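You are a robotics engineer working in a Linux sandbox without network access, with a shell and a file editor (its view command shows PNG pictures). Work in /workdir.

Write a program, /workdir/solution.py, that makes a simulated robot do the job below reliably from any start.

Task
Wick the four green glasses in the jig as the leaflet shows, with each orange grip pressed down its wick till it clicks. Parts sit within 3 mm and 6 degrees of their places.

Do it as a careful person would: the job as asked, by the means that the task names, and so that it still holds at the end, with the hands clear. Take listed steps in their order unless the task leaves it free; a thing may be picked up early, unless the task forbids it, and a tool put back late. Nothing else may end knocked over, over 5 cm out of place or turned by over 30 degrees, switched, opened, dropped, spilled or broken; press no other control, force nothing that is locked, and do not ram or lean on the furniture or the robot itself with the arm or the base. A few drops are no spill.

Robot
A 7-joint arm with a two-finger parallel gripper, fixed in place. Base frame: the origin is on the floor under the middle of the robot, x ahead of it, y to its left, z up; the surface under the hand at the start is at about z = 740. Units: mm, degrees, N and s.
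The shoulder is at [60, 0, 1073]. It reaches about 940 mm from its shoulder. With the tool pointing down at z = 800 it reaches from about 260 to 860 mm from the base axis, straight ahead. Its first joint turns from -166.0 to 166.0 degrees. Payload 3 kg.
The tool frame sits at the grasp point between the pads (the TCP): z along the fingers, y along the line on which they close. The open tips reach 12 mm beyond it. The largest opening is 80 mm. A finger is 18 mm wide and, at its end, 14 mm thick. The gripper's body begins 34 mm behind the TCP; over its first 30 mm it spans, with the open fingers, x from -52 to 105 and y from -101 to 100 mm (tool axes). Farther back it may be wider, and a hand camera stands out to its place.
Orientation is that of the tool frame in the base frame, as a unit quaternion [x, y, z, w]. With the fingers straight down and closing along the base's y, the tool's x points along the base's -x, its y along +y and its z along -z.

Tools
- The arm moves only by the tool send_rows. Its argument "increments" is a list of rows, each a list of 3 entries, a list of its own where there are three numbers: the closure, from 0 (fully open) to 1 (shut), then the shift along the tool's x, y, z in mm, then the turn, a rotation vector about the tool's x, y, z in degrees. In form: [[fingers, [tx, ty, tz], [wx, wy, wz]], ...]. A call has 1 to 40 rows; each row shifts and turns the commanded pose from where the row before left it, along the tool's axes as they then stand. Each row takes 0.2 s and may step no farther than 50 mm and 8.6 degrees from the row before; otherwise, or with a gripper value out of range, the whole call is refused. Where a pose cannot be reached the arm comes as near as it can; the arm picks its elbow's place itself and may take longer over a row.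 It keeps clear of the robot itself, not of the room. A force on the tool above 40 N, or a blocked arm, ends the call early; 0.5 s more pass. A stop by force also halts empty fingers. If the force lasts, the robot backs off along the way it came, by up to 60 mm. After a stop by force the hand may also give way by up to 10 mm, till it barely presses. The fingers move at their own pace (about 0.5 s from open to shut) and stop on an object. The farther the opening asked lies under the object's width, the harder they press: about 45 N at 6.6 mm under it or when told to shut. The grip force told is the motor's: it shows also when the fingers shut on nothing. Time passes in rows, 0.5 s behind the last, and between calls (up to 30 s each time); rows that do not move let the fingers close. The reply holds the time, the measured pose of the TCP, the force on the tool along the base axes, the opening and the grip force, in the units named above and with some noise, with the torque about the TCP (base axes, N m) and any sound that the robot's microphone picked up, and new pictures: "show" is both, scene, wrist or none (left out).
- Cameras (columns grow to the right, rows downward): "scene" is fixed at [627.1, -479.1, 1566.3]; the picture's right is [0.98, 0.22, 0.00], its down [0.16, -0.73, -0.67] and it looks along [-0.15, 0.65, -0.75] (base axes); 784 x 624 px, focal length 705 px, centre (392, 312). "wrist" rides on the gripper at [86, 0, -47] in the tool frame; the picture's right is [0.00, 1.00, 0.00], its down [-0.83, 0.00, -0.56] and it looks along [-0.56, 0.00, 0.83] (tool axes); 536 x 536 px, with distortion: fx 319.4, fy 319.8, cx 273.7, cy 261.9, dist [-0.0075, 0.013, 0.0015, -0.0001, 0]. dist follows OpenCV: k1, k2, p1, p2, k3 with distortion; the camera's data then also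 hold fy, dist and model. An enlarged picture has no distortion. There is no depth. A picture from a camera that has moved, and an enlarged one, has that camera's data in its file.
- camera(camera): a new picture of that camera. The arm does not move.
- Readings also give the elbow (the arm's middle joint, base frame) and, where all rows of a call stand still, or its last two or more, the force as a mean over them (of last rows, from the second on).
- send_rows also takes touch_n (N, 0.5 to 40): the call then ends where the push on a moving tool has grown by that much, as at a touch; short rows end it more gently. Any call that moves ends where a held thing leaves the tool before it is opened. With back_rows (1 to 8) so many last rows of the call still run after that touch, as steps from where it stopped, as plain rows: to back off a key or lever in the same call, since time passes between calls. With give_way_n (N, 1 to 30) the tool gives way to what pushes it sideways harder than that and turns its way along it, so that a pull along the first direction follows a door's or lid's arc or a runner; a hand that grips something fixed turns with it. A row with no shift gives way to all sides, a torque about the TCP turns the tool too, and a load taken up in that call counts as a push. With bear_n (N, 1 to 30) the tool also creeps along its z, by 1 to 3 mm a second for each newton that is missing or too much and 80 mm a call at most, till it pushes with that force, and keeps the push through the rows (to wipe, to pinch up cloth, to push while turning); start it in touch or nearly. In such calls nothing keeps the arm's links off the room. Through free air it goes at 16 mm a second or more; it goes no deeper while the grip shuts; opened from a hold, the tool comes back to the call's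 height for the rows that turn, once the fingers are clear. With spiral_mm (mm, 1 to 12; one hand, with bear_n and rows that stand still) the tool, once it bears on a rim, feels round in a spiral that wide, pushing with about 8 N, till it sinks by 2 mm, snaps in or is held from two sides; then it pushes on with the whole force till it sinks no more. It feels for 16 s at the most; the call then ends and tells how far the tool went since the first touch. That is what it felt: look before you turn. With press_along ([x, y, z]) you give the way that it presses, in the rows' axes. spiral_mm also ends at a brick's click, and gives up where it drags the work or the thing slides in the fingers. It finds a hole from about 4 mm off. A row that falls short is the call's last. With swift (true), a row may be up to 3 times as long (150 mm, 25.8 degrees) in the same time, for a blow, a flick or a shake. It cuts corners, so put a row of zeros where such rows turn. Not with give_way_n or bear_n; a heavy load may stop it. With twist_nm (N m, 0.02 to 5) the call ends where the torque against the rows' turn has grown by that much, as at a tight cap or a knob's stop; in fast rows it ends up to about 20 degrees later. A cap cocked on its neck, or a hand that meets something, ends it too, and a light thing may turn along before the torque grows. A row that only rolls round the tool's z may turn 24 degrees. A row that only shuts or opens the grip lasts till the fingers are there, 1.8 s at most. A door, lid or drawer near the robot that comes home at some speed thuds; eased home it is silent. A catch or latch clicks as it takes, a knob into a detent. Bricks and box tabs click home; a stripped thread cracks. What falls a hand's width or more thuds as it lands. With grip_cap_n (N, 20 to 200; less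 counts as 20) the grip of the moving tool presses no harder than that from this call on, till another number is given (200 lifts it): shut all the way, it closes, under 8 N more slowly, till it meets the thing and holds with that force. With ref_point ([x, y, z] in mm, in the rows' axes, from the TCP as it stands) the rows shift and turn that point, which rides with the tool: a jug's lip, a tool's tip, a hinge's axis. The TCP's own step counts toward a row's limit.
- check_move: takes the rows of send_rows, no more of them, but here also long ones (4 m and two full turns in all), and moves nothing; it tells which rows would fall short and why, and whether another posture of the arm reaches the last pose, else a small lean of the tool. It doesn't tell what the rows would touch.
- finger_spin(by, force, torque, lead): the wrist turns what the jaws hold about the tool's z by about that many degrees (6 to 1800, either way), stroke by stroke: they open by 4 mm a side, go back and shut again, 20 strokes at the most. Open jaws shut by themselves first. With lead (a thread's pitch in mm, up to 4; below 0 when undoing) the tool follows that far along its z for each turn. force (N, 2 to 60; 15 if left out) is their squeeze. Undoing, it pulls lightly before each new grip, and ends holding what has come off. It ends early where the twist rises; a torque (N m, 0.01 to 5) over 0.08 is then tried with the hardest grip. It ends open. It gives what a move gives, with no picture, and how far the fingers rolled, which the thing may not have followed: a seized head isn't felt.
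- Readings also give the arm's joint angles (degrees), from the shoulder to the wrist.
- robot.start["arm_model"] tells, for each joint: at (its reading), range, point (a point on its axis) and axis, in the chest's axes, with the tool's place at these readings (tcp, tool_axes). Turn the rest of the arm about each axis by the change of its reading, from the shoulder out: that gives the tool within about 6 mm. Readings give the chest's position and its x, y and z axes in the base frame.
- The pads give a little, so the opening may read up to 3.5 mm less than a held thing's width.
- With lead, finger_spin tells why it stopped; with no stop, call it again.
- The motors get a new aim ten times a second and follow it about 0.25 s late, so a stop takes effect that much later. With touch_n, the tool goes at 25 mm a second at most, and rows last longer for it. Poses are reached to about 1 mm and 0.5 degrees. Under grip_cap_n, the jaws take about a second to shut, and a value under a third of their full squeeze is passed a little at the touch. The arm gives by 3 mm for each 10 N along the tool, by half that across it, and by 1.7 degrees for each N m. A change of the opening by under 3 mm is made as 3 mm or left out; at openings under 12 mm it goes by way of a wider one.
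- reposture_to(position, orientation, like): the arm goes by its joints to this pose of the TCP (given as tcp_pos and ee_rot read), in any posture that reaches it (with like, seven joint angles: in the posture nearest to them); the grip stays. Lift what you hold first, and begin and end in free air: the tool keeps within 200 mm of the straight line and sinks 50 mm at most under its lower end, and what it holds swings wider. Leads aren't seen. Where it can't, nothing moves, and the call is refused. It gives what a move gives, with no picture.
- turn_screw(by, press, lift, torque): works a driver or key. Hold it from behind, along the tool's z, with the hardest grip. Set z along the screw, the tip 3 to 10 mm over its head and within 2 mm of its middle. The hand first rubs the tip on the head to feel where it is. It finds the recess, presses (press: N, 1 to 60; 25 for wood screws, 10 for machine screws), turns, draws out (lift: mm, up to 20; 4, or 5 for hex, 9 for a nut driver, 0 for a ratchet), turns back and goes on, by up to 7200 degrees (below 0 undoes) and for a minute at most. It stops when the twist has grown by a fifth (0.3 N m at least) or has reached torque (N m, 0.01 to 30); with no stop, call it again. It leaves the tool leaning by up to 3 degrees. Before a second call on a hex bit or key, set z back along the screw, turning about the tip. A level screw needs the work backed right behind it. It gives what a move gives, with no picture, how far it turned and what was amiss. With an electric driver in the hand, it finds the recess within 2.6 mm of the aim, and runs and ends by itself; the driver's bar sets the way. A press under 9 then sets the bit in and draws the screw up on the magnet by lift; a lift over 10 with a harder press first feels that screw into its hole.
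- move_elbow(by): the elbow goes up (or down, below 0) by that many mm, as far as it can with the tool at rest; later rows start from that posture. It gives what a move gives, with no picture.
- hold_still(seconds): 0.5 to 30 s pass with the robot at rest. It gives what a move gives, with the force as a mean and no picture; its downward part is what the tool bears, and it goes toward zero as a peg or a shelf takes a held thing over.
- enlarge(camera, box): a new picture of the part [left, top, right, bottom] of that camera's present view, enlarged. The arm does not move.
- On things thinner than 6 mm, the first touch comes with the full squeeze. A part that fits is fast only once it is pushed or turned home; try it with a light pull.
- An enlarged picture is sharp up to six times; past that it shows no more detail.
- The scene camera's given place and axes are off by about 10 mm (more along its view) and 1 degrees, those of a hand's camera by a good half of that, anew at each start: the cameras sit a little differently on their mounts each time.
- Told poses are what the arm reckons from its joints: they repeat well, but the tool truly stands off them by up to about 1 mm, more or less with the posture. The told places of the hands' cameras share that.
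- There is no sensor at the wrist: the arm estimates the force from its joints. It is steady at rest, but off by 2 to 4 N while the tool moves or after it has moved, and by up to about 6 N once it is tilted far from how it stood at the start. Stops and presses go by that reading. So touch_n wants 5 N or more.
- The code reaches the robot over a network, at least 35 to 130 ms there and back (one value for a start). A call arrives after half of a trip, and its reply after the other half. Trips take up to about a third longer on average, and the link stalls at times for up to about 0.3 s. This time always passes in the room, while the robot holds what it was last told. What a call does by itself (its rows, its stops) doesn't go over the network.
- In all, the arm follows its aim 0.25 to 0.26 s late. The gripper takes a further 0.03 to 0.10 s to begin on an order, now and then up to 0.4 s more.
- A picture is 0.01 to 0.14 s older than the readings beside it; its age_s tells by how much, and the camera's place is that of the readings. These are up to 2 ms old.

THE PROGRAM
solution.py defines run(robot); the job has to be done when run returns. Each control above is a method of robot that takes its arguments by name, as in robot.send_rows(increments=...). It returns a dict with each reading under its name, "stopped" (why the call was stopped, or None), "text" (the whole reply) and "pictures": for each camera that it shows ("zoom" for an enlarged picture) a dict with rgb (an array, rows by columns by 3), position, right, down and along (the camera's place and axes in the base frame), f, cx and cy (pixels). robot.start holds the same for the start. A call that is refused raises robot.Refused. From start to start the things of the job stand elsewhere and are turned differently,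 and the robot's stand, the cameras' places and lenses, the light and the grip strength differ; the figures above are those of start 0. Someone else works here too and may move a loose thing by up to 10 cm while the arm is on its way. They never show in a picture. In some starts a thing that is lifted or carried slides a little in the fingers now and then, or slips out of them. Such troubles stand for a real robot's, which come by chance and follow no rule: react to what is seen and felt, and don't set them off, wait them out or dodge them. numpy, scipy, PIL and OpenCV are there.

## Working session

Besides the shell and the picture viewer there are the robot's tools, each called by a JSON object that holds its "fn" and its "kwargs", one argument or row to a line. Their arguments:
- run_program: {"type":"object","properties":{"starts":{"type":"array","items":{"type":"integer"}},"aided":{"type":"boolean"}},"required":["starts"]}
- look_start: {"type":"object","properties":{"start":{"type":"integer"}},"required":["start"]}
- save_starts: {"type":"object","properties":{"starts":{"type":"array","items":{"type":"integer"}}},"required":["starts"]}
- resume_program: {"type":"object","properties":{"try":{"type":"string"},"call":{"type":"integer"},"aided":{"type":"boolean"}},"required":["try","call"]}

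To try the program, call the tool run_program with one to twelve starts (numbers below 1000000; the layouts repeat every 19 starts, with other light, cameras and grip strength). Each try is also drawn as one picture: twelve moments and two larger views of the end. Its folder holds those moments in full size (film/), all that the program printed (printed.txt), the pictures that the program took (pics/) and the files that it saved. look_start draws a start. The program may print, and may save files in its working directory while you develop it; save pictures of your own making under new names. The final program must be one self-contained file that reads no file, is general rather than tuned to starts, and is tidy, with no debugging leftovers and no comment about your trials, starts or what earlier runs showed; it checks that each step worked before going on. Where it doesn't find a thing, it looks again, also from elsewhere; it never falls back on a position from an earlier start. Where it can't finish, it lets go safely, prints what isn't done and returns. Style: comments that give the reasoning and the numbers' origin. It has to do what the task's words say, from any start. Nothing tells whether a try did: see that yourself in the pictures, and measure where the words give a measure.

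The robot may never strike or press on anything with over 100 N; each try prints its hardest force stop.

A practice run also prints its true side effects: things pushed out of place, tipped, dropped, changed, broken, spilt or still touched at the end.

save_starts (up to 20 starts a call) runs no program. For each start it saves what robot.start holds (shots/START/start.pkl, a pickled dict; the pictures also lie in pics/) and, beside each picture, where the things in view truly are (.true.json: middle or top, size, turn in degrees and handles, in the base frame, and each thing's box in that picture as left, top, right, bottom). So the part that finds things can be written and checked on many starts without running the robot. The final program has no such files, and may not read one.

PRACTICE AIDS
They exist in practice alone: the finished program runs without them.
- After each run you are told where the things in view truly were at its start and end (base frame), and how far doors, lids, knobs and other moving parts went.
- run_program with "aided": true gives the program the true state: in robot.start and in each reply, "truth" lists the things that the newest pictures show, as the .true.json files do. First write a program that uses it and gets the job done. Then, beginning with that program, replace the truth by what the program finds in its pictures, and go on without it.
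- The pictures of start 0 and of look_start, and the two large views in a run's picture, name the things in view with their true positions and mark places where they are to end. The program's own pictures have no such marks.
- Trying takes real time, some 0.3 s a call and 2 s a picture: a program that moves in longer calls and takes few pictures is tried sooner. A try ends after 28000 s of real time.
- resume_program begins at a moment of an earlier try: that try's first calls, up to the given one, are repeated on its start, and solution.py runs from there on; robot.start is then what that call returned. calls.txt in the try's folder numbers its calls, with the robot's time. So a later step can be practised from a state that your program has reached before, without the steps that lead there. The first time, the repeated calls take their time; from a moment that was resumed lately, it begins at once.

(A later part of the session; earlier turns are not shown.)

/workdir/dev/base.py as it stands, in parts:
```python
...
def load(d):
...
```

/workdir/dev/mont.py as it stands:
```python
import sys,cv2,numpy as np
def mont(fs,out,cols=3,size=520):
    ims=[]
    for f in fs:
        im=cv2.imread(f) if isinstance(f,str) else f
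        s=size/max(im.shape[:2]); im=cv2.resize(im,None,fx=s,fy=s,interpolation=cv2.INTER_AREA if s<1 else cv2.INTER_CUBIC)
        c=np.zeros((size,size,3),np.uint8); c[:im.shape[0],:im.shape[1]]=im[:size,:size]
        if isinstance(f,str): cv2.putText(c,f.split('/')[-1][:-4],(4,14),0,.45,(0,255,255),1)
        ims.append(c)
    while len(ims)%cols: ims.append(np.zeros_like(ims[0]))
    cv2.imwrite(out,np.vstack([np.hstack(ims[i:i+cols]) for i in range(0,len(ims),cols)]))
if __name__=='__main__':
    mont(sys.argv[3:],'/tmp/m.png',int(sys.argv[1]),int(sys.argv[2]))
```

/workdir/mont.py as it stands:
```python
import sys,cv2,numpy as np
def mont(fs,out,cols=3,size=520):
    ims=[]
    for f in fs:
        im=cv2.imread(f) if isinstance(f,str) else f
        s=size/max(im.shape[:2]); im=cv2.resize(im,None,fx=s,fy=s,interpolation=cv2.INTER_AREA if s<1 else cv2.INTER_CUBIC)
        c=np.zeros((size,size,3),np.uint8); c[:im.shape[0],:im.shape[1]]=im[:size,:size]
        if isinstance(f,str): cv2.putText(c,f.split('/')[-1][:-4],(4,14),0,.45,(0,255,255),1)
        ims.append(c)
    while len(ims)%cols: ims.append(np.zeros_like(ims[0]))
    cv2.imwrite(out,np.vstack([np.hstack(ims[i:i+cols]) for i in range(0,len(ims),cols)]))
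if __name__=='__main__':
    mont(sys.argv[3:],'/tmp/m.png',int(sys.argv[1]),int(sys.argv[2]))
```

```bash
cd /workdir; ls; ls src dev runs; cat src/00_head.py src/10_geom.py src/15_shapes.py
```

```text
dev
devlib.py
mont.py
pics
runs
shots
solution.py
src
start0
dev:
base.py
cal.py
col.py
data.py
hand.py
lay.py
mont.py
ortho.py
t1.py
t2.py

runs:
002_start0
003_start0
004_start0
005_start19
006_start20
006_start21
006_start22
006_start23
006_start24
006_start25
006_start26
006_start27
006_start28
006_start29
006_start30
006_start32
007_start0

src:
00_head.py
10_geom.py
15_shapes.py
20_view.py
25_fit.py
30_arm.py
40_bench.py
"""Wick four candle glasses in their jig."""
import itertools

import cv2
import numpy as np
from scipy import ndimage, sparse
from scipy.optimize import least_squares
from scipy.spatial.transform import Rotation
# ---------------------------------------------------------------- poses (4 x 4, mm and degrees)

UP = np.array([0., 0., 1.])


def unit(v):
    return np.asarray(v, float) / np.linalg.norm(v)


def turn(rotvec):
    return Rotation.from_rotvec(np.asarray(rotvec, float), degrees=True).as_matrix()


def turn_of(R):
    return Rotation.from_matrix(R).as_rotvec(degrees=True)


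def pose(p=(0, 0, 0), R=None):
    T = np.eye(4)
    T[:3, 3] = p
    if R is not None:
        T[:3, :3] = R
    return T


def inv(T):
    return pose(-T[:3, :3].T @ T[:3, 3], T[:3, :3].T)


def apply(T, points):
    return np.asarray(points, float) @ T[:3, :3].T + T[:3, 3]


def shifted(T, by):
    return pose(T[:3, 3] + by, T[:3, :3])


def flat(p, yaw):
    """Pose of something that stands upright at p."""
    return pose(p, turn([0, 0, yaw]))


def heading(v):
    return float(np.degrees(np.arctan2(v[1], v[0])))


def level(yaw):
    """The horizontal unit vector with that heading."""
    return np.array([np.cos(np.radians(yaw)), np.sin(np.radians(yaw)), 0.])


def wrap(angle):
    return (angle + 180.) % 360. - 180.


def angle_between(a, b):
    return float(np.degrees(np.arccos(np.clip(unit(a) @ unit(b), -1, 1))))


def swing(a, b):
    """The least turn that takes direction a to direction b."""
    axis = np.cross(a, b)
    if np.linalg.norm(axis) < 1e-9:
        axis = np.cross(a, [.6, .48, .64])
    return turn(unit(axis) * angle_between(a, b))


def hand(yaw, pitch=0., roll=0.):
    """Tool axes: fingers down, camera looking towards yaw. Pitch above 0 lifts the camera's side."""
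    return turn([0, 0, yaw]) @ np.diag([-1., 1., -1.]) @ turn([0, pitch, 0]) @ turn([roll, 0, 0])


def hand_angles(R):
    """Yaw, pitch and roll as hand() takes them."""
    yaw, pitch, roll = Rotation.from_matrix(R @ np.diag([-1., 1., -1.])).as_euler('ZYX', degrees=True)
    return yaw, pitch, -roll


def ring(radius, z, n=48):
    a = np.linspace(0, 2 * np.pi, n, endpoint=False)
    return np.stack([radius * np.cos(a), radius * np.sin(a), np.full(n, float(z))], 1)


def corners(low, high):
    return np.array(list(itertools.product(*zip(low, high))), float)
# ---------------------------------------------------------------- the kit and the hand
# Sizes in mm, measured on the kit. A thing's origin is the middle of its underside, z is its up.

def ramp(x, zero, one):
    return np.clip((x - zero) / (one - zero), 0, 1)


def drum(radius, low, high):
    return np.vstack([ring(radius, low), ring(radius, high)])


def block(length, width, low, high):
    return corners((-length / 2, -width / 2, low), (length / 2, width / 2, high))


class Kind:
    """A sort of thing: its convex pieces, and how much a pixel's tones look like it (0 to 1)."""

    def __init__(self, name, size, pieces, looks, holes=()):
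        self.name, self.size, self.pieces, self.looks, self.holes = name, size, pieces, looks, holes
        self.round = size[0] == size[1]
        self.middle = np.array([0, 0, size[2] / 2])
        self.skin = np.vstack([skin_of(piece) for piece in pieces])


def skin_of(piece, gap=3.5):
    """Points on the surface of a block or drum, for clearance checks."""
    low, high = piece.min(0), piece.max(0)
    gap = max(gap, (high - low).max() / 70)
    axes = [np.linspace(a, b, int(np.ceil((b - a) / gap)) + 1) for a, b in zip(low, high)]
    grid = np.stack(np.meshgrid(*axes, indexing='ij'), -1).reshape(-1, 3)
    if len(piece) == 8:
        return grid[((grid == low) | (grid == high)).any(1)]
    lids = grid[((grid[:, 2] == low[2]) | (grid[:, 2] == high[2])) & (np.hypot(grid[:, 0], grid[:, 1]) < high[0])]
    return np.vstack([lids] + [ring(high[0], z, max(6, int(7 * high[0] / gap))) for z in axes[2]])


POCKETS = 82. * np.array([-1.5, -.5, .5, 1.5])      # along the jig
POCKET_FLOOR = 12.                                  # above the jig's underside
STAND_HOLES = 44. * np.array([-1.5, -.5, .5, 1.5])
STAND_FLOOR = 6.
GLASS_FLOOR = 5.                                    # where the wick's tab rests
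BAR_STEP = 4.                                       # the step under a bar that drops into the glass

# Tones are natural logs against the grey board: red = R/G, blue = B/G, light = G. The limits lie
# about half way between each material and its neighbours (red, blue, light):
# jig .5 -.3 -.3; stand .35 -.5 .5; bar .13 -.3 .8; grip .65 -1.3 .3; table .13 0 .4; mat -.4 0 .3.
BOARD = Kind('board', (800, 330, 12), [block(800, 330, 11.9, 12)],
             lambda red, blue, light: ramp(abs(red + .02), .14, .05) * ramp(light, .9, .6))
JIG = Kind('jig', (345, 85, 28), [block(345, 85, 2, 28)],
           lambda red, blue, light: ramp(red, .15, .35) * ramp(light, .7, .3) * ramp(blue, -.9, -.6),
           [(np.array([x, 0, 28.]), 27., 1) for x in POCKETS])
STAND = Kind('stand', (180, 42, 32), [block(180, 42, 0, 32)],
             lambda red, blue, light: ramp(red, .1, .25) * ramp(blue, -.15, -.35) * ramp(light, -.7, -.3),
             [(np.array([x, 0, 32.]), 8.7, 1) for x in STAND_HOLES])
# Glass takes red away from whatever lies behind it, so only its change across an edge has a meaning.
GLASS = Kind('glass', (52, 52, 62), [drum(26, 0, 62)],
             lambda red, blue, light: -(light + red) / .15)
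WICK = Kind('wick', (15, 15, 95), [drum(1.5, 2, 92), drum(7.5, 0, 1.5), drum(.7, 92, 95)],
            lambda red, blue, light: (light + blue) / .25)
BAR = Kind('bar', (72, 16, 14), [block(72, 16, BAR_STEP, 14), block(44, 16, 0, BAR_STEP)],
           lambda red, blue, light: ramp(blue, -.04, -.18) * ramp(red, -.08, 0) * ramp(red, .4, .27)
           * ramp(light, -.3, .1),
           [(np.array([0, 0, 14.]), 2., 1)])
GRIP = Kind('grip', (15, 15, 16), [drum(7.5, 0, 16)],
            lambda red, blue, light: ramp(red - blue, .6, 1.4),
            [(np.array([0, 0, 16.]), 1.7, 1)])

TIP = 12.      # the fingertips' reach beyond the TCP
OPEN = 80.     # the widest opening


def finger_boxes(opening):
    """Low and high corners in the tool's axes: each finger's pad, slanting neck and root."""
    half = opening / 2
    one = np.array([[(-9, half, -6), (9, half + 14, TIP)],
                    [(-10, half, -15), (10, half + 20, -6)],
                    [(-11, half, -34), (11, half + 26, -15)]], float)
    other = one * [1, -1, 1]
    other[:, :, 1] = other[:, ::-1, 1]
    return np.vstack([one, other])


# The rest of the hand, measured in the scene camera: palm, housing, the box on its back,
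# the camera and its stalk, the flange with its handle, the wrist.
BODY_BOXES = np.array([[(-21, -103, -60), (21, 103, -34)],
                       [(-28, -103, -118), (28, 103, -60)],
                       [(-56, -18, -85), (-20, 18, -45)],
                       [(73, -15, -88), (112, 15, -49)],
                       [(20, -8, -104), (80, 8, -66)],
                       [(-50, -105, -160), (50, 105, -110)],
                       [(-60, -60, -300), (60, 60, -160)]], float)
```

```bash
cd /workdir; cat src/20_view.py src/25_fit.py
```

```text
# ---------------------------------------------------------------- pictures

class View:
    """An enlarged (so undistorted) hand-camera picture and the place it was taken from."""

    def __init__(self, picture, eye, opening):
        self.rgb, self.eye_unit, self.opening = picture['rgb'], eye, opening
        self.f = float(picture['f'])
        # The told centre counts from the picture's corner; arrays count from the first pixel's middle.
        self.centre = np.array([picture['cx'], picture['cy']], float) - .5
        self.told = camera_pose(picture)
        self.tool = self.told @ inv(eye.told_mount)
        self.update()

    def update(self):
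        """Take over the camera's latest calibration."""
        self.pose = self.told @ self.eye_unit.fix
        self.eye = self.pose[:3, 3]
        self.smooth = cv2.GaussianBlur(self.rgb.astype(np.float32), (0, 0), .8)
        log = np.log(self.smooth + 4) - np.log(self.eye_unit.grey + 4).astype(np.float32)
        self.tones = (log[..., 0] - log[..., 1], log[..., 2] - log[..., 1], log[..., 1])
        self.maps = {}

    def likeness(self, kind):
        if kind not in self.maps:
            self.maps[kind] = kind.looks(*self.tones).astype(np.float32)
        return self.maps[kind]

    def scale(self, points):
        """Millimetres per pixel at these points."""
        return np.maximum((np.asarray(points, float) - self.eye) @ self.pose[:3, 2], 1.) / self.f

    def pixels(self, points):
        c = (np.asarray(points, float) - self.eye) @ self.pose[:3, :3]
        return self.centre + self.f * c[..., :2] / np.maximum(c[..., 2:], 1.)

    def rays(self, pixels):
        d = (np.asarray(pixels, float) - self.centre) / self.f
        return np.concatenate([d, np.ones_like(d[..., :1])], -1) @ self.pose[:3, :3].T

    def sees(self, points, blockers=(), border=2.):
        """Which points lie in the picture, hidden neither by the fingers nor by a blocker's box."""
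        points = np.asarray(points, float)
        px = self.pixels(points)
        seen = ((px >= border) & (px <= np.array(self.rgb.shape[1::-1]) - 1 - border)).all(-1)
        fingers = finger_boxes(self.opening) + np.array([[-1.], [1.]]) * .7
        for T, boxes in [(self.tool, np.vstack([fingers, BODY_BOXES[:1]]))] + list(blockers):
            back = inv(T)
            start, way = apply(back, self.eye), (points[seen] - self.eye) @ T[:3, :3]
            way[way == 0] = 1e-9
            free = np.ones(len(way), bool)
            for low, high in boxes:
                a, b = (low - start) / way, (high - start) / way
                enter, leave = np.minimum(a, b).max(-1), np.maximum(a, b).min(-1)
                free &= ~((enter < leave) & (enter < 1) & (leave > 0))
            seen[seen] = free
        return seen


def camera_pose(picture):
    u, _, vt = np.linalg.svd(np.array([picture['right'], picture['down'], picture['along']], float).T)
    return pose(picture['position'], u @ vt)


def sample(image, pixels):
    pixels = np.asarray(pixels, np.float32)
    return cv2.remap(image, pixels[..., 0], pixels[..., 1], cv2.INTER_LINEAR, borderMode=cv2.BORDER_REPLICATE)


def calibrate(views):
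    """How the hand camera truly sits against its told place, and the scene points that tell it.

    Rays to the same detail from two poses have to meet. The unknowns are the mount's six errors and,
    held near zero, each view's own six (the arm's reckoning: about 0.3 mm and 0.04 degrees).
    """
    sift = cv2.SIFT_create(1500, contrastThreshold=.015)
    found = []
    for view in views:
        keys, marks = sift.detectAndCompute(cv2.cvtColor(view.rgb, cv2.COLOR_RGB2GRAY), None)
        # OpenCV's SIFT reports places a quarter of a pixel too far right and down.
        d = (np.array([key.pt for key in keys]).reshape(-1, 2) - .25 - view.centre) / view.f
        found.append((np.column_stack([d, np.ones(len(d))]), marks))
    rows = []
    for i, j in itertools.combinations(range(len(views)), 2):
        if min(len(found[i][0]), len(found[j][0])) > 2:
            rows += [(i, j, *found[i][0][a.queryIdx], *found[j][0][a.trainIdx])
                     for a, b in cv2.BFMatcher().knnMatch(found[i][1], found[j][1], k=2)
                     if a.distance < .7 * b.distance]
    pairs = np.array(rows).reshape(-1, 8)
    told = np.array([view.told for view in views])
    spread = np.array([8.] * 3 + [.8] * 3 + ([.3] * 3 + [.04] * 3) * len(views))

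    def meet(x, pairs):
        x = x.reshape(-1, 6)
        errors = np.tile(np.eye(4), (len(x), 1, 1))
        errors[:, :3, :3], errors[:, :3, 3] = turn(x[:, 3:]), x[:, :3]
        cameras = told @ errors[0] @ errors[1:]
        A, B = cameras[pairs[:, 0].astype(int)], cameras[pairs[:, 1].astype(int)]
        a = np.einsum('nij,nj->ni', A[:, :3, :3], pairs[:, 2:5])
        b = np.einsum('nij,nj->ni', B[:, :3, :3], pairs[:, 5:8])
        base, normal = B[:, :3, 3] - A[:, :3, 3], np.cross(a, b)
        square = (normal ** 2).sum(1) + 1e-12
        far_a = (np.cross(base, b) * normal).sum(1) / square
        far_b = (np.cross(base, a) * normal).sum(1) / square
        miss = (normal * base).sum(1) / np.sqrt(square) * views[0].f / (np.hypot(far_a, far_b) + 1e-6)
        return miss, np.minimum(far_a, far_b), A[:, :3, 3] + a * far_a[:, None]

    x, good = np.zeros(len(spread)), pairs
    for limit, usual in ((18, 2.), (2, .3), (1, .25)):          # pixels
        miss, far, _ = meet(x, pairs)
        good = pairs[(abs(miss) < limit) & (far > 120) & (far < 2000)]
        if len(good) < 150:
            return None

        def cost(x):
            e = meet(x, good)[0] / usual
            return np.concatenate([np.sign(e) * np.sqrt(np.log1p(e * e)), x / spread])
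        x = least_squares(cost, x, x_scale=spread, max_nfev=15).x
    miss, _, points = meet(x, good)
    return pose(x[:3], turn(x[3:6])), points[abs(miss) < .5]
# ---------------------------------------------------------------- fitting a thing's outline to pictures

def outline(kind, T, view, count=90):
    """Points on the silhouette and on the holes' rims: place, outward direction in the picture, is a hole."""
    hulls = []
    for piece in kind.pieces:
        world = apply(T, piece)
        px = view.pixels(world)
        order = cv2.convexHull(px.astype(np.float32), returnPoints=False)[:, 0]
        hulls.append((world[order], px[order]))
    sides = [np.roll(px, -1, 0) - px for _, px in hulls]
    lengths = [np.linalg.norm(side, axis=1) + 1e-9 for side in sides]
    normals = [np.stack([side[:, 1], -side[:, 0]], 1) / n[:, None] for side, n in zip(sides, lengths)]
    gap = max(sum(n.sum() for n in lengths) / count, 1.5)
    points, outward = [], []
    for k, (world, px) in enumerate(hulls):
        ends = np.cumsum(lengths[k])
        at = np.arange(gap / 2, ends[-1], gap)
        i = np.searchsorted(ends, at)
        share = 1 - (ends[i] - at) / lengths[k][i]
        p = world[i] + (np.roll(world, -1, 0) - world)[i] * share[:, None]
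        free = np.ones(len(p), bool)
        for m, (_, other) in enumerate(hulls):
            if m != k:
                beyond = (view.pixels(p) + normals[k][i])[:, None] - other
                free &= (beyond * normals[m]).sum(-1).max(1) > 0
        points.append(p[free])
        outward.append(normals[k][i][free])
    solid = sum(map(len, points))
    for centre, radius, side in kind.holes:
        facing = side * T[:3, 2] @ unit(view.eye - apply(T, centre))
        if facing > .25 and radius / view.scale(apply(T, centre)) > 4:
            p = apply(T, centre + ring(radius, 0, 20))
            px = view.pixels(p)
            along = np.roll(px, -1, 0) - np.roll(px, 1, 0)
            n = np.stack([along[:, 1], -along[:, 0]], 1) / np.linalg.norm(along, axis=1)[:, None]
            points.append(p)
            outward.append(n * np.sign((n * (px - px.mean(0))).sum(1))[:, None])
    points = np.vstack(points)
    return points, np.vstack(outward), np.arange(len(points)) >= solid


def find_edges(kind, view, px, outward, hole, reach):
    """Along each outward line, the offset (pixels) of the likeliest edge and the trust in it (0 to 1).

    The thing's colours choose the edge; the plain colour step places it, since that has no bias.
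    """
    step = max(reach / 14, .7)
    half = int(np.ceil(reach / step)) + 3
    offsets = np.arange(-half, half + 1) * step
    line = px[:, None] + outward[:, None] * offsets[:, None]
    aside = outward[:, None, ::-1] * [1, -1] * max(step / 2, 1.)
    colour = sum(sample(view.smooth, line + k * aside) for k in (-1, 0, 1)) / 3
    like = sum(sample(view.likeness(kind), line + k * aside) for k in (-1, 0, 1)) / 3
    like[hole] = -np.log(colour[hole].sum(-1) + 12) / .3          # holes are darker than their rims
    sense = np.clip(like[:, :-6] - like[:, 6:], 0, 1)
    change = np.linalg.norm(colour[:, 2:] - colour[:, :-2], axis=-1)
    before, here, after = change[:, 1:-3], change[:, 2:-2], change[:, 3:-1]
    trust = sense * ramp(here / (colour[:, 3:-3].mean(-1) + 30), .015, .08) * ((here >= before) & (here > after))
    score = trust * here ** .3 * np.exp(-.7 * (offsets[3:-3] / reach) ** 2)
    best = np.arange(len(px)), score.argmax(1)
    bend = np.minimum(before[best] - 2 * here[best] + after[best], -1e-6)
    fine = np.clip((before[best] - after[best]) / (2 * bend), -.5, .5)
    return offsets[3:-3][best[1]] + fine * step, trust[best]


class Fit:
    """A pose and the share of the visible outline that has an edge where the pose puts it."""

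    def __init__(self, T, support, shares, seen):
        self.T, self.support, self.shares, self.seen = T, support, shares, seen


def fit(kind, guess, views, reach, spread, blockers=(), axes=np.eye(3), only=None):
    """Move a thing from the guess until its outline lies on the edges in all views.

    reach is how far (mm) an edge is looked for at first; spread is how far the guess may be off in shift
    (mm) and turn (degrees) along the given axes; only picks the usable outline points by their own place.
    """
    x, spread = np.zeros(6), np.asarray(spread, float)
    pivot = apply(guess, kind.middle)

    def moved(x):
        R = turn(axes @ x[3:])
        return pose(pivot + axes @ x[:3] - R @ pivot, R) @ guess

    def measure(T, view, reach):
        p, outward, hole = outline(kind, T, view)
        use = view.sees(p, blockers)
        if only is not None:
            use &= only(apply(inv(T), p))
        if use.sum() < 6:
            return None
        p, outward, hole = p[use], outward[use], hole[use]
        scale = view.scale(p)
        offset, trust = find_edges(kind, view, view.pixels(p), outward, hole, max(reach / scale.mean(), 3))
        # An edge is good to a pixel, and the camera's place to 0.2 mm.
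        return p, outward, offset * scale, trust, np.hypot(scale, .2), use.mean()

    reaches = [reach] + [r for r in reach * .7 ** np.arange(12) if r > .7] + [.7, .7]
    for r in reaches:
        T = moved(x)
        rows, gaps, weights, limits = [], [], [], []
        for view in views:
            m = measure(T, view, r)
            if m is None:
                continue
            p, outward, gap, trust, grain, _ = m
            ray = (p - view.eye) @ view.pose[:3, :3]
            n = np.column_stack([outward, -(outward * ray[:, :2]).sum(1) / ray[:, 2]]) @ view.pose[:3, :3].T
            lever = np.cross(p - apply(T, kind.middle), n) * np.pi / 180
            rows.append(np.hstack([n @ axes, lever @ axes]))
            gaps.append(gap)
            # Neighbouring edge points err alike, so about every fourth counts.
            weights.append(trust / np.maximum(grain, r / 8) ** 2 / 4)
            limits.append(np.maximum(grain, r / 3))
        if not rows:
            return Fit(guess, 0., [0.] * len(views), 0.)
        J, gap, weight, limit = np.vstack(rows), *map(np.concatenate, (gaps, weights, limits))
        dx = np.zeros(6)
        for _ in range(4):
            w = weight / (1 + ((gap - J @ dx) / limit) ** 2) ** 2
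            dx = np.linalg.solve((J.T * w) @ J + np.diag(spread ** -2), (J.T * w) @ gap - x / spread ** 2)
        x = x + dx
    T = moved(x)
    shares, seen = [], []
    for view in views:
        m = measure(T, view, .7)
        shares.append(0. if m is None else float((ramp(m[3], .1, .4) * ramp(abs(m[2]) / m[4], 2.5, 1.2)).mean()))
        seen.append(0. if m is None else m[5])
    return Fit(T, float(np.dot(shares, seen) / max(sum(seen), 1e-6)), shares, float(sum(seen)))


class Chart:
    """A grid laid level over the work, on which views are combined as if seen from straight above."""

    def __init__(self, frame, low, high, cell):
        self.frame, self.cell = frame, cell
        x, y = np.meshgrid(np.arange(low[0], high[0], cell), np.arange(low[1], high[1], cell))
        self.points = apply(frame, np.stack([x, y, np.zeros_like(x)], -1))

    def gather(self, views, image_of, z, blockers=()):
        """The mean over the views that see each cell at height z, and whether any does."""
        points = self.points.copy()
        points[..., 2] = z
        total, count = np.zeros(points.shape[:2], np.float32), np.zeros(points.shape[:2], np.float32)
        for view in views:
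            seen = view.sees(points, blockers)
            total += sample(image_of(view), view.pixels(points)) * seen
            count += seen
        return total / np.maximum(count, 1), count > 0

    def match(self, values, seen, length, width, margin, round_=False):
        """For each cell: the best contrast of such a patch against the margin round it, and its heading."""
        n = int((np.hypot(length, width) / 2 + margin * 1.5) / self.cell) + 2
        x, y = np.meshgrid(*[np.arange(-n, n + 1) * self.cell] * 2)
        seen = seen.astype(np.float32)
        best, angles = np.full(values.shape, -1., np.float32), np.zeros(values.shape)
        for angle in [0] if round_ else np.arange(0, 180, min(15., np.degrees(width / length) / 3, 1500 / length)):
            c, s, _ = level(angle)
            out = (np.hypot(x, y) - length / 2 if round_ else
                   np.maximum(abs(x * c + y * s) - length / 2, abs(y * c - x * s) - width / 2))
            means = []
            for area in (out < 0, (out > self.cell) & (out < self.cell + margin)):
                kernel = (area / area.sum()).astype(np.float32)
                share = cv2.filter2D(seen, -1, kernel, borderType=cv2.BORDER_CONSTANT)
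                total = cv2.filter2D(values * seen, -1, kernel, borderType=cv2.BORDER_CONSTANT)
                means.append((total / np.maximum(share, .05), share))
            score = (means[0][0] - means[1][0]) * ramp(means[0][1], .2, .9) * ramp(means[1][1], .1, .4)
            angles[score > best] = angle + heading(self.frame[:3, 0])
            best = np.maximum(best, score)
        return best, angles

    def peaks(self, score, angles, least, apart, most):
        """The best cells, at least so far apart: (place, heading, score)."""
        score, found = score.copy(), []
        while len(found) < most and score.max() > least:
            at = np.unravel_index(score.argmax(), score.shape)
            found.append((self.points[at].copy(), angles[at], float(score[at])))
            score[np.linalg.norm(self.points - self.points[at], axis=-1) < apart] = -1
        return found
```

```bash
cd /workdir; cat src/30_arm.py src/40_bench.py; cat dev/base.py dev/t2.py; cat solution.py
```

```text
# ---------------------------------------------------------------- arm and eye

class Trouble(Exception):
    """A step did not work out; the caller looks again and tries anew."""


class Arm:
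    """Sends absolute poses through the robot's relative rows."""

    def __init__(self, robot):
        self.robot = robot
        self.note(robot.start)
        self.aim = self.tool.copy()          # what the robot is taken to be aiming at
        self.closure = float(np.clip(1 - self.width / OPEN, 0, 1))
        model = robot.start['arm_model']
        self.shoulder = np.add(robot.start['chest position'], model['point'][0])
        self.wrist_range = model['range'][6]

    def note(self, reply):
        self.reply, self.stopped = reply, reply['stopped']
        self.tool = pose(reply['tcp_pos'], Rotation.from_quat(reply['ee_rot']).as_matrix())
        self.width, self.force = reply['gripper_width'], np.array(reply['ft_force'], float)

    def bearing(self, p):
        return heading(np.asarray(p) - self.shoulder)

    def wound_yaw(self, T):
        """The tool's yaw, counted so that it passes through no stop of the last joint."""
        middle = self.bearing(T[:3, 3]) - np.mean(self.wrist_range)
        return middle + wrap(hand_angles(T[:3, :3])[0] - middle)

    def reaches(self, T):
        """A quick test from the arm's build; check_move has the last word.

        The wrist joint lies 207 mm behind the TCP and 88 mm aside, and at most 719 mm from the shoulder.
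        """
        z = T[:3, 2]
        to_shoulder = self.shoulder - (T[:3, 3] - 207 * z)
        along = to_shoulder @ z
        span = np.hypot(np.linalg.norm(to_shoulder - along * z) - 88, along)
        last_joint = self.bearing(T[:3, 3]) - self.wound_yaw(T)
        return 190 < span < 706 and self.wrist_range[0] + 14 < last_joint < self.wrist_range[1] - 14

    def between(self, A, B, step, turn_step=8., eased=False):
        """Poses from A (left out) to B, on a straight line and with the wrist wound the allowed way."""
        a, b = (np.array([self.wound_yaw(T), *hand_angles(T[:3, :3])[1:]]) for T in (A, B))
        sweep = abs(b - a)[0] + np.linalg.norm((b - a)[1:])
        n = max(int(np.ceil(max(np.linalg.norm(B[:3, 3] - A[:3, 3]) / step, sweep / turn_step))), 1)
        pace = np.array([.5] + [1.] * (n - 1) + [.5]) if eased and n > 1 else np.ones(n)
        return [pose(A[:3, 3] + s * (B[:3, 3] - A[:3, 3]), hand(*(a + s * (b - a))))
                for s in np.cumsum(pace) / pace.sum()]

    def rows(self, start, poses):
        steps = [inv(A) @ B for A, B in zip([start] + poses, poses)]
        return [[self.closure, d[:3, 3].tolist(), turn_of(d[:3, :3]).tolist()] for d in steps]

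    def follow(self, poses, **options):
        """Run through the poses; says whether the arm got through without a stop."""
        for k in range(0, len(poses), 40):
            part = poses[k:k + 40]
            self.note(self.robot.send_rows(increments=self.rows(self.aim, part), **options))
            self.aim = part[-1].copy()
            if self.stopped:
                self.aim = self.tool.copy()
                return False
        return True

    def move(self, *stops, step=45., still=1, **options):
        """Go straight from stop to stop, and learn from where the arm ends how its aim is off."""
        poses = []
        for A, B in zip((self.aim,) + stops, stops):
            poses += self.between(A, B, step, eased=True)
        if not self.follow(poses + poses[-1:] * still, **options):
            return False
        # Joint friction scatters the end by some 0.4 mm, so only a part of a small error is real.
        off = self.tool[:3, 3] - self.aim[:3, 3]
        share = 1. if np.linalg.norm(off) > 2.5 else .4
        twist = turn_of(self.tool[:3, :3] @ self.aim[:3, :3].T)
        self.aim = pose(self.aim[:3, 3] + share * off, turn(share * twist) @ self.aim[:3, :3])
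        return True

    def open_to(self, opening):
        self.closure = float(np.clip(1 - opening / OPEN, 0, 1))
        self.follow([self.aim.copy()])


class Eye:
    """The hand camera."""

    def __init__(self, robot, arm):
        self.robot, self.arm = robot, arm
        self.lens = robot.start['pictures']['wrist']
        self.told_mount = inv(arm.tool) @ camera_pose(self.lens)
        self.fix = np.eye(4)
        self.grey = np.array([88., 88., 80.])       # the board's usual colour, until it is measured

    @property
    def mount(self):
        return self.told_mount @ self.fix

    def look(self, points=None, margin=6.):
        """A picture of the whole view, or enlarged round the given points with a margin in mm."""
        size = np.array(self.lens['rgb'].shape[1::-1])
        side, low = size.min(), np.zeros(2)
        if points is not None:
            c = apply(inv(self.arm.tool @ self.mount), points)
            depth = np.maximum(c[:, 2:], 20.)
            px = np.array([self.lens['cx'], self.lens['cy']]) + self.lens['f'] * c[:, :2] / depth
            # Past six times there is no more detail.
            side = int(np.clip(np.ptp(px, axis=0).max() + 2 * margin * self.lens['f'] / depth.min(), side / 6, side))
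            low = np.clip((px.min(0) + px.max(0) - side) / 2, 0, size - side)
        box = [int(low[0]), int(low[1]), int(low[0]) + int(side), int(low[1]) + int(side)]
        view = View(self.robot.enlarge(camera='wrist', box=box)['pictures']['zoom'], self, self.arm.width)
        self.arm.tool = view.tool.copy()            # finer than the readings' rounded quaternion
        return view
# ---------------------------------------------------------------- what stands where

TABLE_GUESS = 740.      # the task's figure; the pictures then give the true height


class Thing:
    def __init__(self, kind, T):
        self.kind, self.T = kind, T
        self.site = None          # the pocket it has been put at

    @property
    def middle(self):
        return apply(self.T, self.kind.middle)

    @property
    def tilt(self):
        return angle_between(self.T[:3, 2], UP)

    def corners(self):
        return apply(self.T, np.vstack(self.kind.pieces))

    def skin(self):
        return apply(self.T, self.kind.skin)

    def covers(self, points, margin=0.):
        """Which points lie over or under this level block."""
        local = apply(inv(self.T), points)
        return (abs(local[..., :2]) < np.array(self.kind.size[:2]) / 2 + margin).all(-1)


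def find_block(kind, views, chart, floor, z_spread):
    """The board, the jig or the stand: found on the chart by its colour and size, then fitted."""
    values, seen = chart.gather(views, lambda view: view.likeness(kind), floor + kind.size[2])
    score, angles = chart.match(values, seen, *kind.size[:2], margin=20)
    fits = [fit(kind, flat([*p[:2], floor], yaw), views, 12, [15, 15, z_spread, .05, .05, 4])
            for p, yaw, _ in chart.peaks(score, angles, .2, 40, 3)]
    best = max(fits, key=lambda f: f.support, default=None)
    return best if best is not None and best.support > .4 else None


def find_leaflet(points, views, board):
    """Points all over the leaflet's face. It is the one steep plane full of detail near the board."""
    table = board.T[2, 3]
    points = points[(points[:, 2] > table + 25) & board.covers(points, 250)]
    if len(points) < 30:
        return None
    best = np.zeros(len(points), bool)
    for a, b, c in points[np.random.default_rng(0).integers(len(points), size=(400, 3))]:
        normal = np.cross(b - a, c - a)
        if np.linalg.norm(normal) > 100 and abs(unit(normal)[2]) < .8:
            near = abs((points - a) @ unit(normal)) < 2.5
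            best = near if near.sum() > best.sum() else best
    if best.sum() < 25:
        return None
    centre = points[best].mean(0)
    along = unit(np.cross(np.linalg.svd(points[best] - centre, full_matrices=False)[2][2], UP))
    up = np.cross(np.linalg.svd(points[best] - centre, full_matrices=False)[2][2], along)
    up *= np.sign(up[2])
    foot = centre + up * (table - centre[2]) / up[2]
    # It is an A3 sheet. Its ends are where a strip along its white foot steps down to the table's tone.
    u = np.arange(-460., 461., 2.)
    strip = foot + u[:, None] * along + np.arange(6., 24., 4.)[:, None, None] * up
    total, count = np.zeros(len(u)), np.zeros(len(u))
    for view in views:
        seen = view.sees(strip)
        total += (sample(view.tones[2], view.pixels(strip)) * seen).sum(0)
        count += seen.sum(0)
    tone = np.interp(u, u[count > 0], total[count > 0] / count[count > 0])
    rise = ndimage.gaussian_filter1d(tone, 1.5, order=1)
    inside = (points[best] - foot) @ along
    allowed = (u[:-210] < np.percentile(inside, 2) + 5) & (u[210:] > np.percentile(inside, 98) - 5)
    start = u[np.argmax(rise[:-210] - rise[210:] + allowed)]
    a, b = np.meshgrid(np.arange(start - 2, start + 424, 5.), np.arange(0., 305., 5.))
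    return foot + a.reshape(-1, 1) * along + b.reshape(-1, 1) * up
import sys,pickle,time,glob,os,json
sys.path.insert(0,'/workdir')
for f in sorted(glob.glob('/workdir/src/*.py')): exec(compile(open(f).read(),f,'exec'))
from mont import mont
np.set_printoptions(precision=2,suppress=True,linewidth=170)
class FakeEye:
    def __init__(s):
        st=pickle.load(open('/workdir/shots/2/start.pkl','rb'))
        s.told_mount=inv(pose(st['tcp_pos'],Rotation.from_quat(st['ee_rot']).as_matrix()))@camera_pose(st['pictures']['wrist'])
        s.fix=np.eye(4); s.grey=np.array([88.,88.,80.])
def load(d):
    eye=FakeEye(); V=[]; T={}
    for t,x in pickle.load(open(d+'/log.pkl','rb')):
        if 'zoom' in x.get('pictures',{}):
            p=dict(x['pictures']['zoom']); p['rgb']=cv2.imdecode(p['rgb'],1); V.append(View(p,eye,80.))
            for q in x.get('truth',[]): T[(q['name'],tuple(q['centre']))]=q
    f=d+'/cal.pkl'
    if not os.path.exists(f): pickle.dump(calibrate(V),open(f,'wb'))
    eye.fix,P=pickle.load(open(f,'rb'))
    for v in V: v.update()
    return eye,V,list(T.values()),P
def draw(kind,T,v,size=300,pad=1.25,reach=.7,only=None):
    p,o,h=outline(kind,T,v); px=v.pixels(p); use=v.sees(p)
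    off,tr=find_edges(kind,v,px,o,h,max(reach/v.scale(p).mean(),3))
    c=(px.max(0)+px.min(0))/2; half=max((px.max(0)-px.min(0)).max()/2*pad,12); s=size/2/half
    im=cv2.warpAffine(v.rgb[:,:,::-1].copy(),np.array([[s,0,size/2-s*c[0]],[0,s,size/2-s*c[1]]]),(size,size),flags=cv2.INTER_CUBIC)
    for q,n,a,t,u in zip(px,o,off,tr,use):
        f=lambda q:tuple(int(k) for k in ((q-c)*s+size/2)*16)
        cv2.circle(im,f(q),14,(255,0,255) if u else (128,128,128),-1,cv2.LINE_AA,4)
        if t>.25 and u: cv2.circle(im,f(q+n*a),10,(0,255,255),-1,cv2.LINE_AA,4)
    return im
exec(open('dev/base.py').read())
for d in sorted(glob.glob('runs/006_*')):
    eye,V,T,P=load(d); t0=time.time()
    j=[t for t in T if 'jig' in t['name']][0]; J=flat(j['centre'][:2]+[0],j['yaw'])
    fix=eye.fix; eye.fix=np.eye(4); V[0].update()
    c=V[0].eye+V[0].pose[:3,2]*420
    f=find_block(JIG,V[:1],Chart(flat(c,0),(-480,-480),(480,480),5),752,15)
    eye.fix=fix; V[0].update()
    S=lambda f:'None' if f is None else '%s %.1f %.2f'%(apply(inv(J),f.T[:3,3]).round(1),(heading(f.T[:3,0])+45+90)%180-90,f.support)
    ch=Chart(f.T,(-560,-340),(560,340),4)
    jig=find_block(JIG,V[1:],ch,752,10)
    b=find_block(BOARD,V[:5],ch,740,1); s=find_block(STAND,V[1:5],ch,752,3)
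    L=apply(inv(J),find_leaflet(P,V,Thing(BOARD,b.T))); L=L[L[:,2]<741]
    print(d[-2:],S(f),'|',S(jig),'|',S(b),'|',S(s),'|',L[0,:2].round(),L[-1,:2].round(),'%.1fs'%(time.time()-t0))
import numpy as np, cv2, pickle
from scipy.spatial.transform import Rotation as Rot
R0=np.diag([-1.,1,-1])
def down(yaw,pitch=0,roll=0):
    return Rot.from_euler('z',yaw,degrees=True).as_matrix()@R0@Rot.from_euler('YX',[pitch,roll],degrees=True).as_matrix()
class A:
    def __init__(s,robot):
        s.r=robot; s.last=robot.start; s.g=0; s.log=[]
    def pose(s):
        return np.array(s.last['tcp_pos'],float),Rot.from_quat(s.last['ee_rot']).as_matrix()
    def rec(s,tag,r):
        s.log.append((tag,r))
        if 'tcp_pos' in r: s.last=r
        return r
    def go(s,p,R=None,step=40,show=None,hold=0,**k):
        p0,Ra=s.pose()
        if R is None: R=Ra
        rv=Rot.from_matrix(Ra.T@R).as_rotvec(degrees=True)
        n=int(max(np.ceil(np.linalg.norm(p-p0)/step),np.ceil(np.linalg.norm(rv)/8),1))
        rows=[];Rc=Ra
        for i in range(n):
            rows.append([s.g,list(map(float,Rc.T@(p-p0)/n)),list(map(float,rv/n))])
            Rc=Rc@Rot.from_rotvec(rv/n,degrees=True).as_matrix()
        rows+=[[s.g,[0,0,0],[0,0,0]]]*hold
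        if show: k['show']=show
        r=s.rec('go',s.r.send_rows(increments=rows,**k))
        p1,R1=s.pose()
        return r
    def grip(s,g,**k):
        s.g=g
        r=s.rec('grip',s.r.send_rows(increments=[[g,[0,0,0],[0,0,0]]],**k))
        print('grip',g,r['gripper_width'],r['gripper_force'],r['ft_force'],r['stopped'])
        return r
    def cam(s,tag,c='wrist'):
        r=s.r.camera(camera=c); s.log.append((tag,dict(r,pose=(s.last['tcp_pos'],s.last['ee_rot'])))); return r['pictures'][c]
    def zoom(s,tag,pic,P,half,c='wrist'):
        d=np.array(P)-pic['position']
        u=pic['cx']+pic['f']*(d@pic['right'])/(d@pic['along']); v=pic['cy']+pic['f']*(d@pic['down'])/(d@pic['along'])
        H,W=pic['rgb'].shape[:2]
        u=np.clip(u,half,W-half); v=np.clip(v,half,H-half)
        r=s.r.enlarge(camera=c,box=[int(u-half),int(v-half),int(u-half)+2*half,int(v-half)+2*half]); s.log.append((tag,dict(r,pose=(s.last['tcp_pos'],s.last['ee_rot'])))); return r['pictures']['zoom']
    def save(s,name):
        pickle.dump(s.log,open(name,'wb'))
def run(robot):
    a=A(robot)
    sc=robot.start['pictures']['scene']
    P=sc['position']+sc['along']*640+sc['down']*70
    z=sc['down']
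    for tag,x,g in (('side',-sc['right'],0),('front',-sc['along'],0),('back',sc['along'],.75)):
        R=np.stack([x,np.cross(z,x),z],1)
        try:
            a.rec('rp',robot.reposture_to(position=list(map(float,P)),orientation=list(map(float,Rot.from_matrix(R).as_quat()))))
        except robot.Refused as e:
            print(tag,e); continue
        a.grip(g); a.rec('h',robot.hold_still(seconds=1))
        a.zoom(tag,sc,P-z*120,190,'scene')
        a.zoom(tag,sc,P-z*30,125,'scene')
    a.save('log.pkl')
```

View /workdir/start0/pics/000_scene.png

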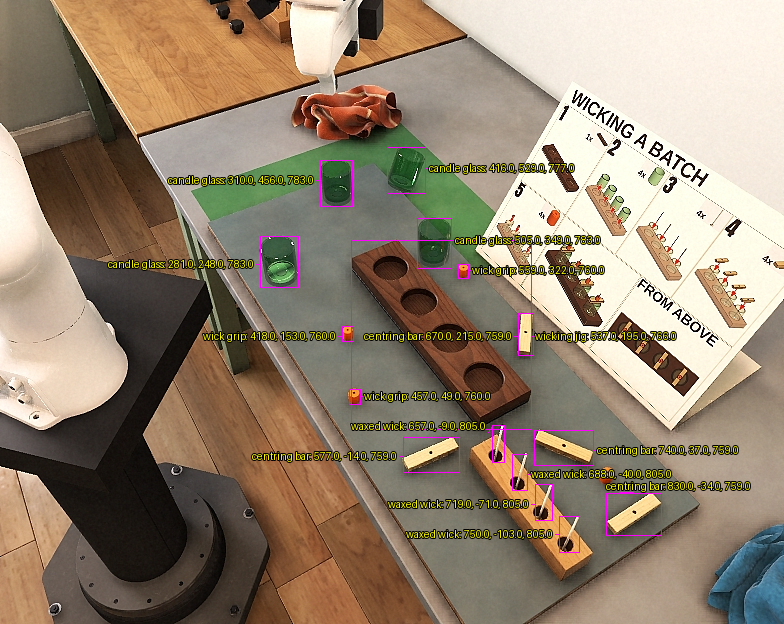

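```bash
cd /workdir; cat dev/lay.py; python3 dev/lay.py | cut -c1-330; python3 - <<'E'
import json
t=json.load(open('shots/0/pics/000_scene.true.json')) if False else None
import glob
f=glob.glob('shots/0/pics/*scene*true*')[0]
t=json.load(open(f))
t=t if isinstance(t,list) else t.get('things',t)
seen=set()
for q in t:
    if q['name'] not in seen: print(q); seen.add(q['name'])
E
```

```text
import pickle, json, numpy as np, cv2
from mont import mont
def truth(s):
    th={}
    for c in ('scene','wrist'):
        for t in json.load(open(f'shots/{s}/pics/000_{c}.true.json'))['things']:
            th[(t['name'],tuple(t['centre']))]=t
    return list(th.values())
ws=[]
for s in range(19):
    T=truth(s)
    j=[t for t in T if 'jig' in t['name']][0]
    a=np.radians(-45); U=np.array([np.cos(a),np.sin(a)]);V=np.array([-U[1],U[0]])
    c=np.array(j['centre'][:2])
    out=f'{s:2d} J({c@U:.0f},{c@V:.0f})'
    for n,l in (('candle glass','G'),('waxed wick','W'),('centring bar','B'),('wick grip','g')):
        L=[t for t in T if t['name']==n]
        if l=='W': L=L[:1]
        out+=' '+l+':'+' '.join('%d,%d'%((np.array(t['centre'][:2])-c)@U,(np.array(t['centre'][:2])-c)@V)+('/%d'%((t['yaw']+45)%180) if l in 'BW' else '') for t in L)
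    out+=' rmax %d'%max(np.hypot(*t['centre'][:2]) for t in T)+' rmin %d'%min(np.hypot(*t['centre'][:2]) for t in T)
    print(out)
    ws.append(pickle.load(open(f'shots/{s}/start.pkl','rb'))['pictures']['wrist']['rgb'][:,:,::-1].copy())
mont(ws,'/tmp/m.png',5,300)
 0 J(242,518) G:-131,86 -345,24 -218,-143 -321,150 W:229,-59/0 B:255,31/32 79,108/138 176,-119/85 369,45/90 g:-74,105 46,-159 -54,-113 rmax 830 rmin 374
 1 J(92,518) G:-354,-154 -310,-10 -352,85 -257,-169 W:229,-59/0 B:84,106/157 253,8/54 321,45/90 369,45/90 g:-85,-122 -40,-123 268,141 rmax 751 rmin 385
 2 J(142,668) G:-354,-30 -161,-168 -300,-166 -247,-55 W:228,-60/0 B:275,127/34 272,45/90 123,-96/176 251,-129/9 g:-81,-140 227,-173 111,-169 rmax 898 rmin 500
 3 J(242,569) G:-342,-161 -289,118 -219,-26 -175,-107 W:229,-60/0 B:225,44/90 91,96/34 168,103/104 357,55/48 g:-82,-85 -67,-171 -50,-133 rmax 865 rmin 419
 4 J(92,569) G:-282,-50 -227,56 -141,100 -345,-156 W:229,-60/0 B:67,-111/41 350,118/164 321,43/90 230,-111/170 g:-82,-85 85,-177 -23,78 rmax 816 rmin 429
 5 J(142,668) G:-265,120 -199,-91 -320,-163 -113,-173 W:228,-60/0 B:210,100/37 123,96/143 238,7/27 368,44/90 g:-82,-85 111,-169 65,-160 rmax 876 rmin 495
 6 J(192,668) G:-237,-15 -258,146 -226,-147 -333,38 W:229,-60/0 B:106,116/159 173,-99/102 280,33/95 226,86/125 g:-92,-147 57,-157 25,76 rmax 862 rmin 522
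 7 J(42,618) G:-156,-150 -347,-96 -289,3 -223,91 W:228,-60/0 B:210,103/121 335,123/20 135,82/25 345,19/6 g:-77,-140 85,-130 214,-156 rmax 831 rmin 479
 8 J(192,618) G:-228,-70 -280,-154 -337,57 -364,-57 W:228,-60/0 B:144,120/160 142,-107/33 237,-2/21 352,119/54 g:-80,-173 -12,-140 20,72 rmax 917 rmin 457
 9 J(42,618) G:-354,-137 -353,29 -195,-176 -211,68 W:228,-60/0 B:348,116/126 342,12/9 137,81/0 256,-16/2 g:-83,-125 192,-182 40,72 rmax 832 rmin 466
10 J(192,568) G:-350,-113 -283,115 -345,-39 -96,-91 W:229,-59/0 B:279,129/112 369,-128/33 321,45/90 369,45/90 g:-136,-180 -5,128 -4,-140 rmax 841 rmin 391
11 J(142,668) G:-342,-133 -318,-36 -96,-168 -115,91 W:228,-60/0 B:58,88/175 344,-118/158 328,-19/0 342,64/158 g:-82,-85 123,-164 -26,80 rmax 878 rmin 501
12 J(192,518) G:-282,-72 -123,96 -356,60 -271,-166 W:229,-60/0 B:234,9/86 112,98/171 240,-123/24 137,-98/28 g:-90,-151 34,-174 153,-178 rmax 718 rmin 360
13 J(142,568) G:-249,-137 -317,33 -332,-159 -260,112 W:229,-59/0 B:111,82/151 179,147/2 258,29/114 331,-106/172 g:-89,102 3,-118 313,-168 rmax 783 rmin 443
14 J(92,668) G:-260,-161 -260,-2 -354,-140 -284,126 W:229,-59/0 B:224,45/90 128,-103/112 360,76/48 313,-103/3 g:-73,-107 -10,-123 191,-153 rmax 870 rmin 533
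15 J(156,591) G:-282,94 -310,-156 -364,75 -158,-188 W:215,-82/0 B:57,-103/1 259,21/90 307,21/90 355,21/90 g:-97,-176 -63,93 41,-168 rmax 798 rmin 403
16 J(142,668) G:-274,-66 -145,87 -327,-144 -265,72 W:228,-60/0 B:63,96/113 260,71/90 328,85/27 135,105/131 g:-76,-130 77,-177 28,-161 rmax 888 rmin 534
17 J(190,601) G:-334,84 -118,-173 -257,-15 -197,-167 W:231,-92/0 B:176,-161/49 351,84/5 249,71/108 278,-14/135 g:-79,-118 33,-168 0,-185 rmax 872 rmin 432
18 J(192,618) G:-232,-133 -294,-55 -288,76 -105,106 W:228,-60/0 B:184,99/60 260,81/86 321,45/90 138,-73/172 g:-71,-139 -8,-164 306,-158 rmax 838 rmin 486
{'name': 'wicking jig', 'centre': [537.0, 195.0, 766.0], 'size': [345.0, 85.0, 28.0], 'yaw': -45.0, 'tilt': 0, 'foot_top_z': [752.0, 780.0], 'box': [351, 240, 531, 429]}
{'name': 'candle glass', 'centre': [505.0, 349.0, 783.0], 'size': [52.0, 52.0, 62.0], 'yaw': -133.0, 'tilt': 0, 'foot_top_z': [752.0, 814.0], 'box': [417, 218, 451, 268]}
{'name': 'waxed wick', 'centre': [657.0, -9.0, 805.0], 'size': [15.0, 15.0, 95.0], 'yaw': -45.0, 'tilt': 0, 'foot_top_z': [758.0, 853.0], 'box': [492, 425, 504, 462]}
{'name': 'centring bar', 'centre': [740.0, 37.0, 759.0], 'size': [72.0, 16.0, 14.0], 'yaw': 167.0, 'tilt': 0, 'foot_top_z': [752.0, 766.0], 'box': [534, 430, 593, 465]}
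{'name': 'wick grip', 'centre': [559.0, 322.0, 760.0], 'size': [15.0, 15.0, 16.0], 'yaw': 178.0, 'tilt': 0, 'foot_top_z': [752.0, 768.0], 'box': [458, 264, 468, 278]}
```

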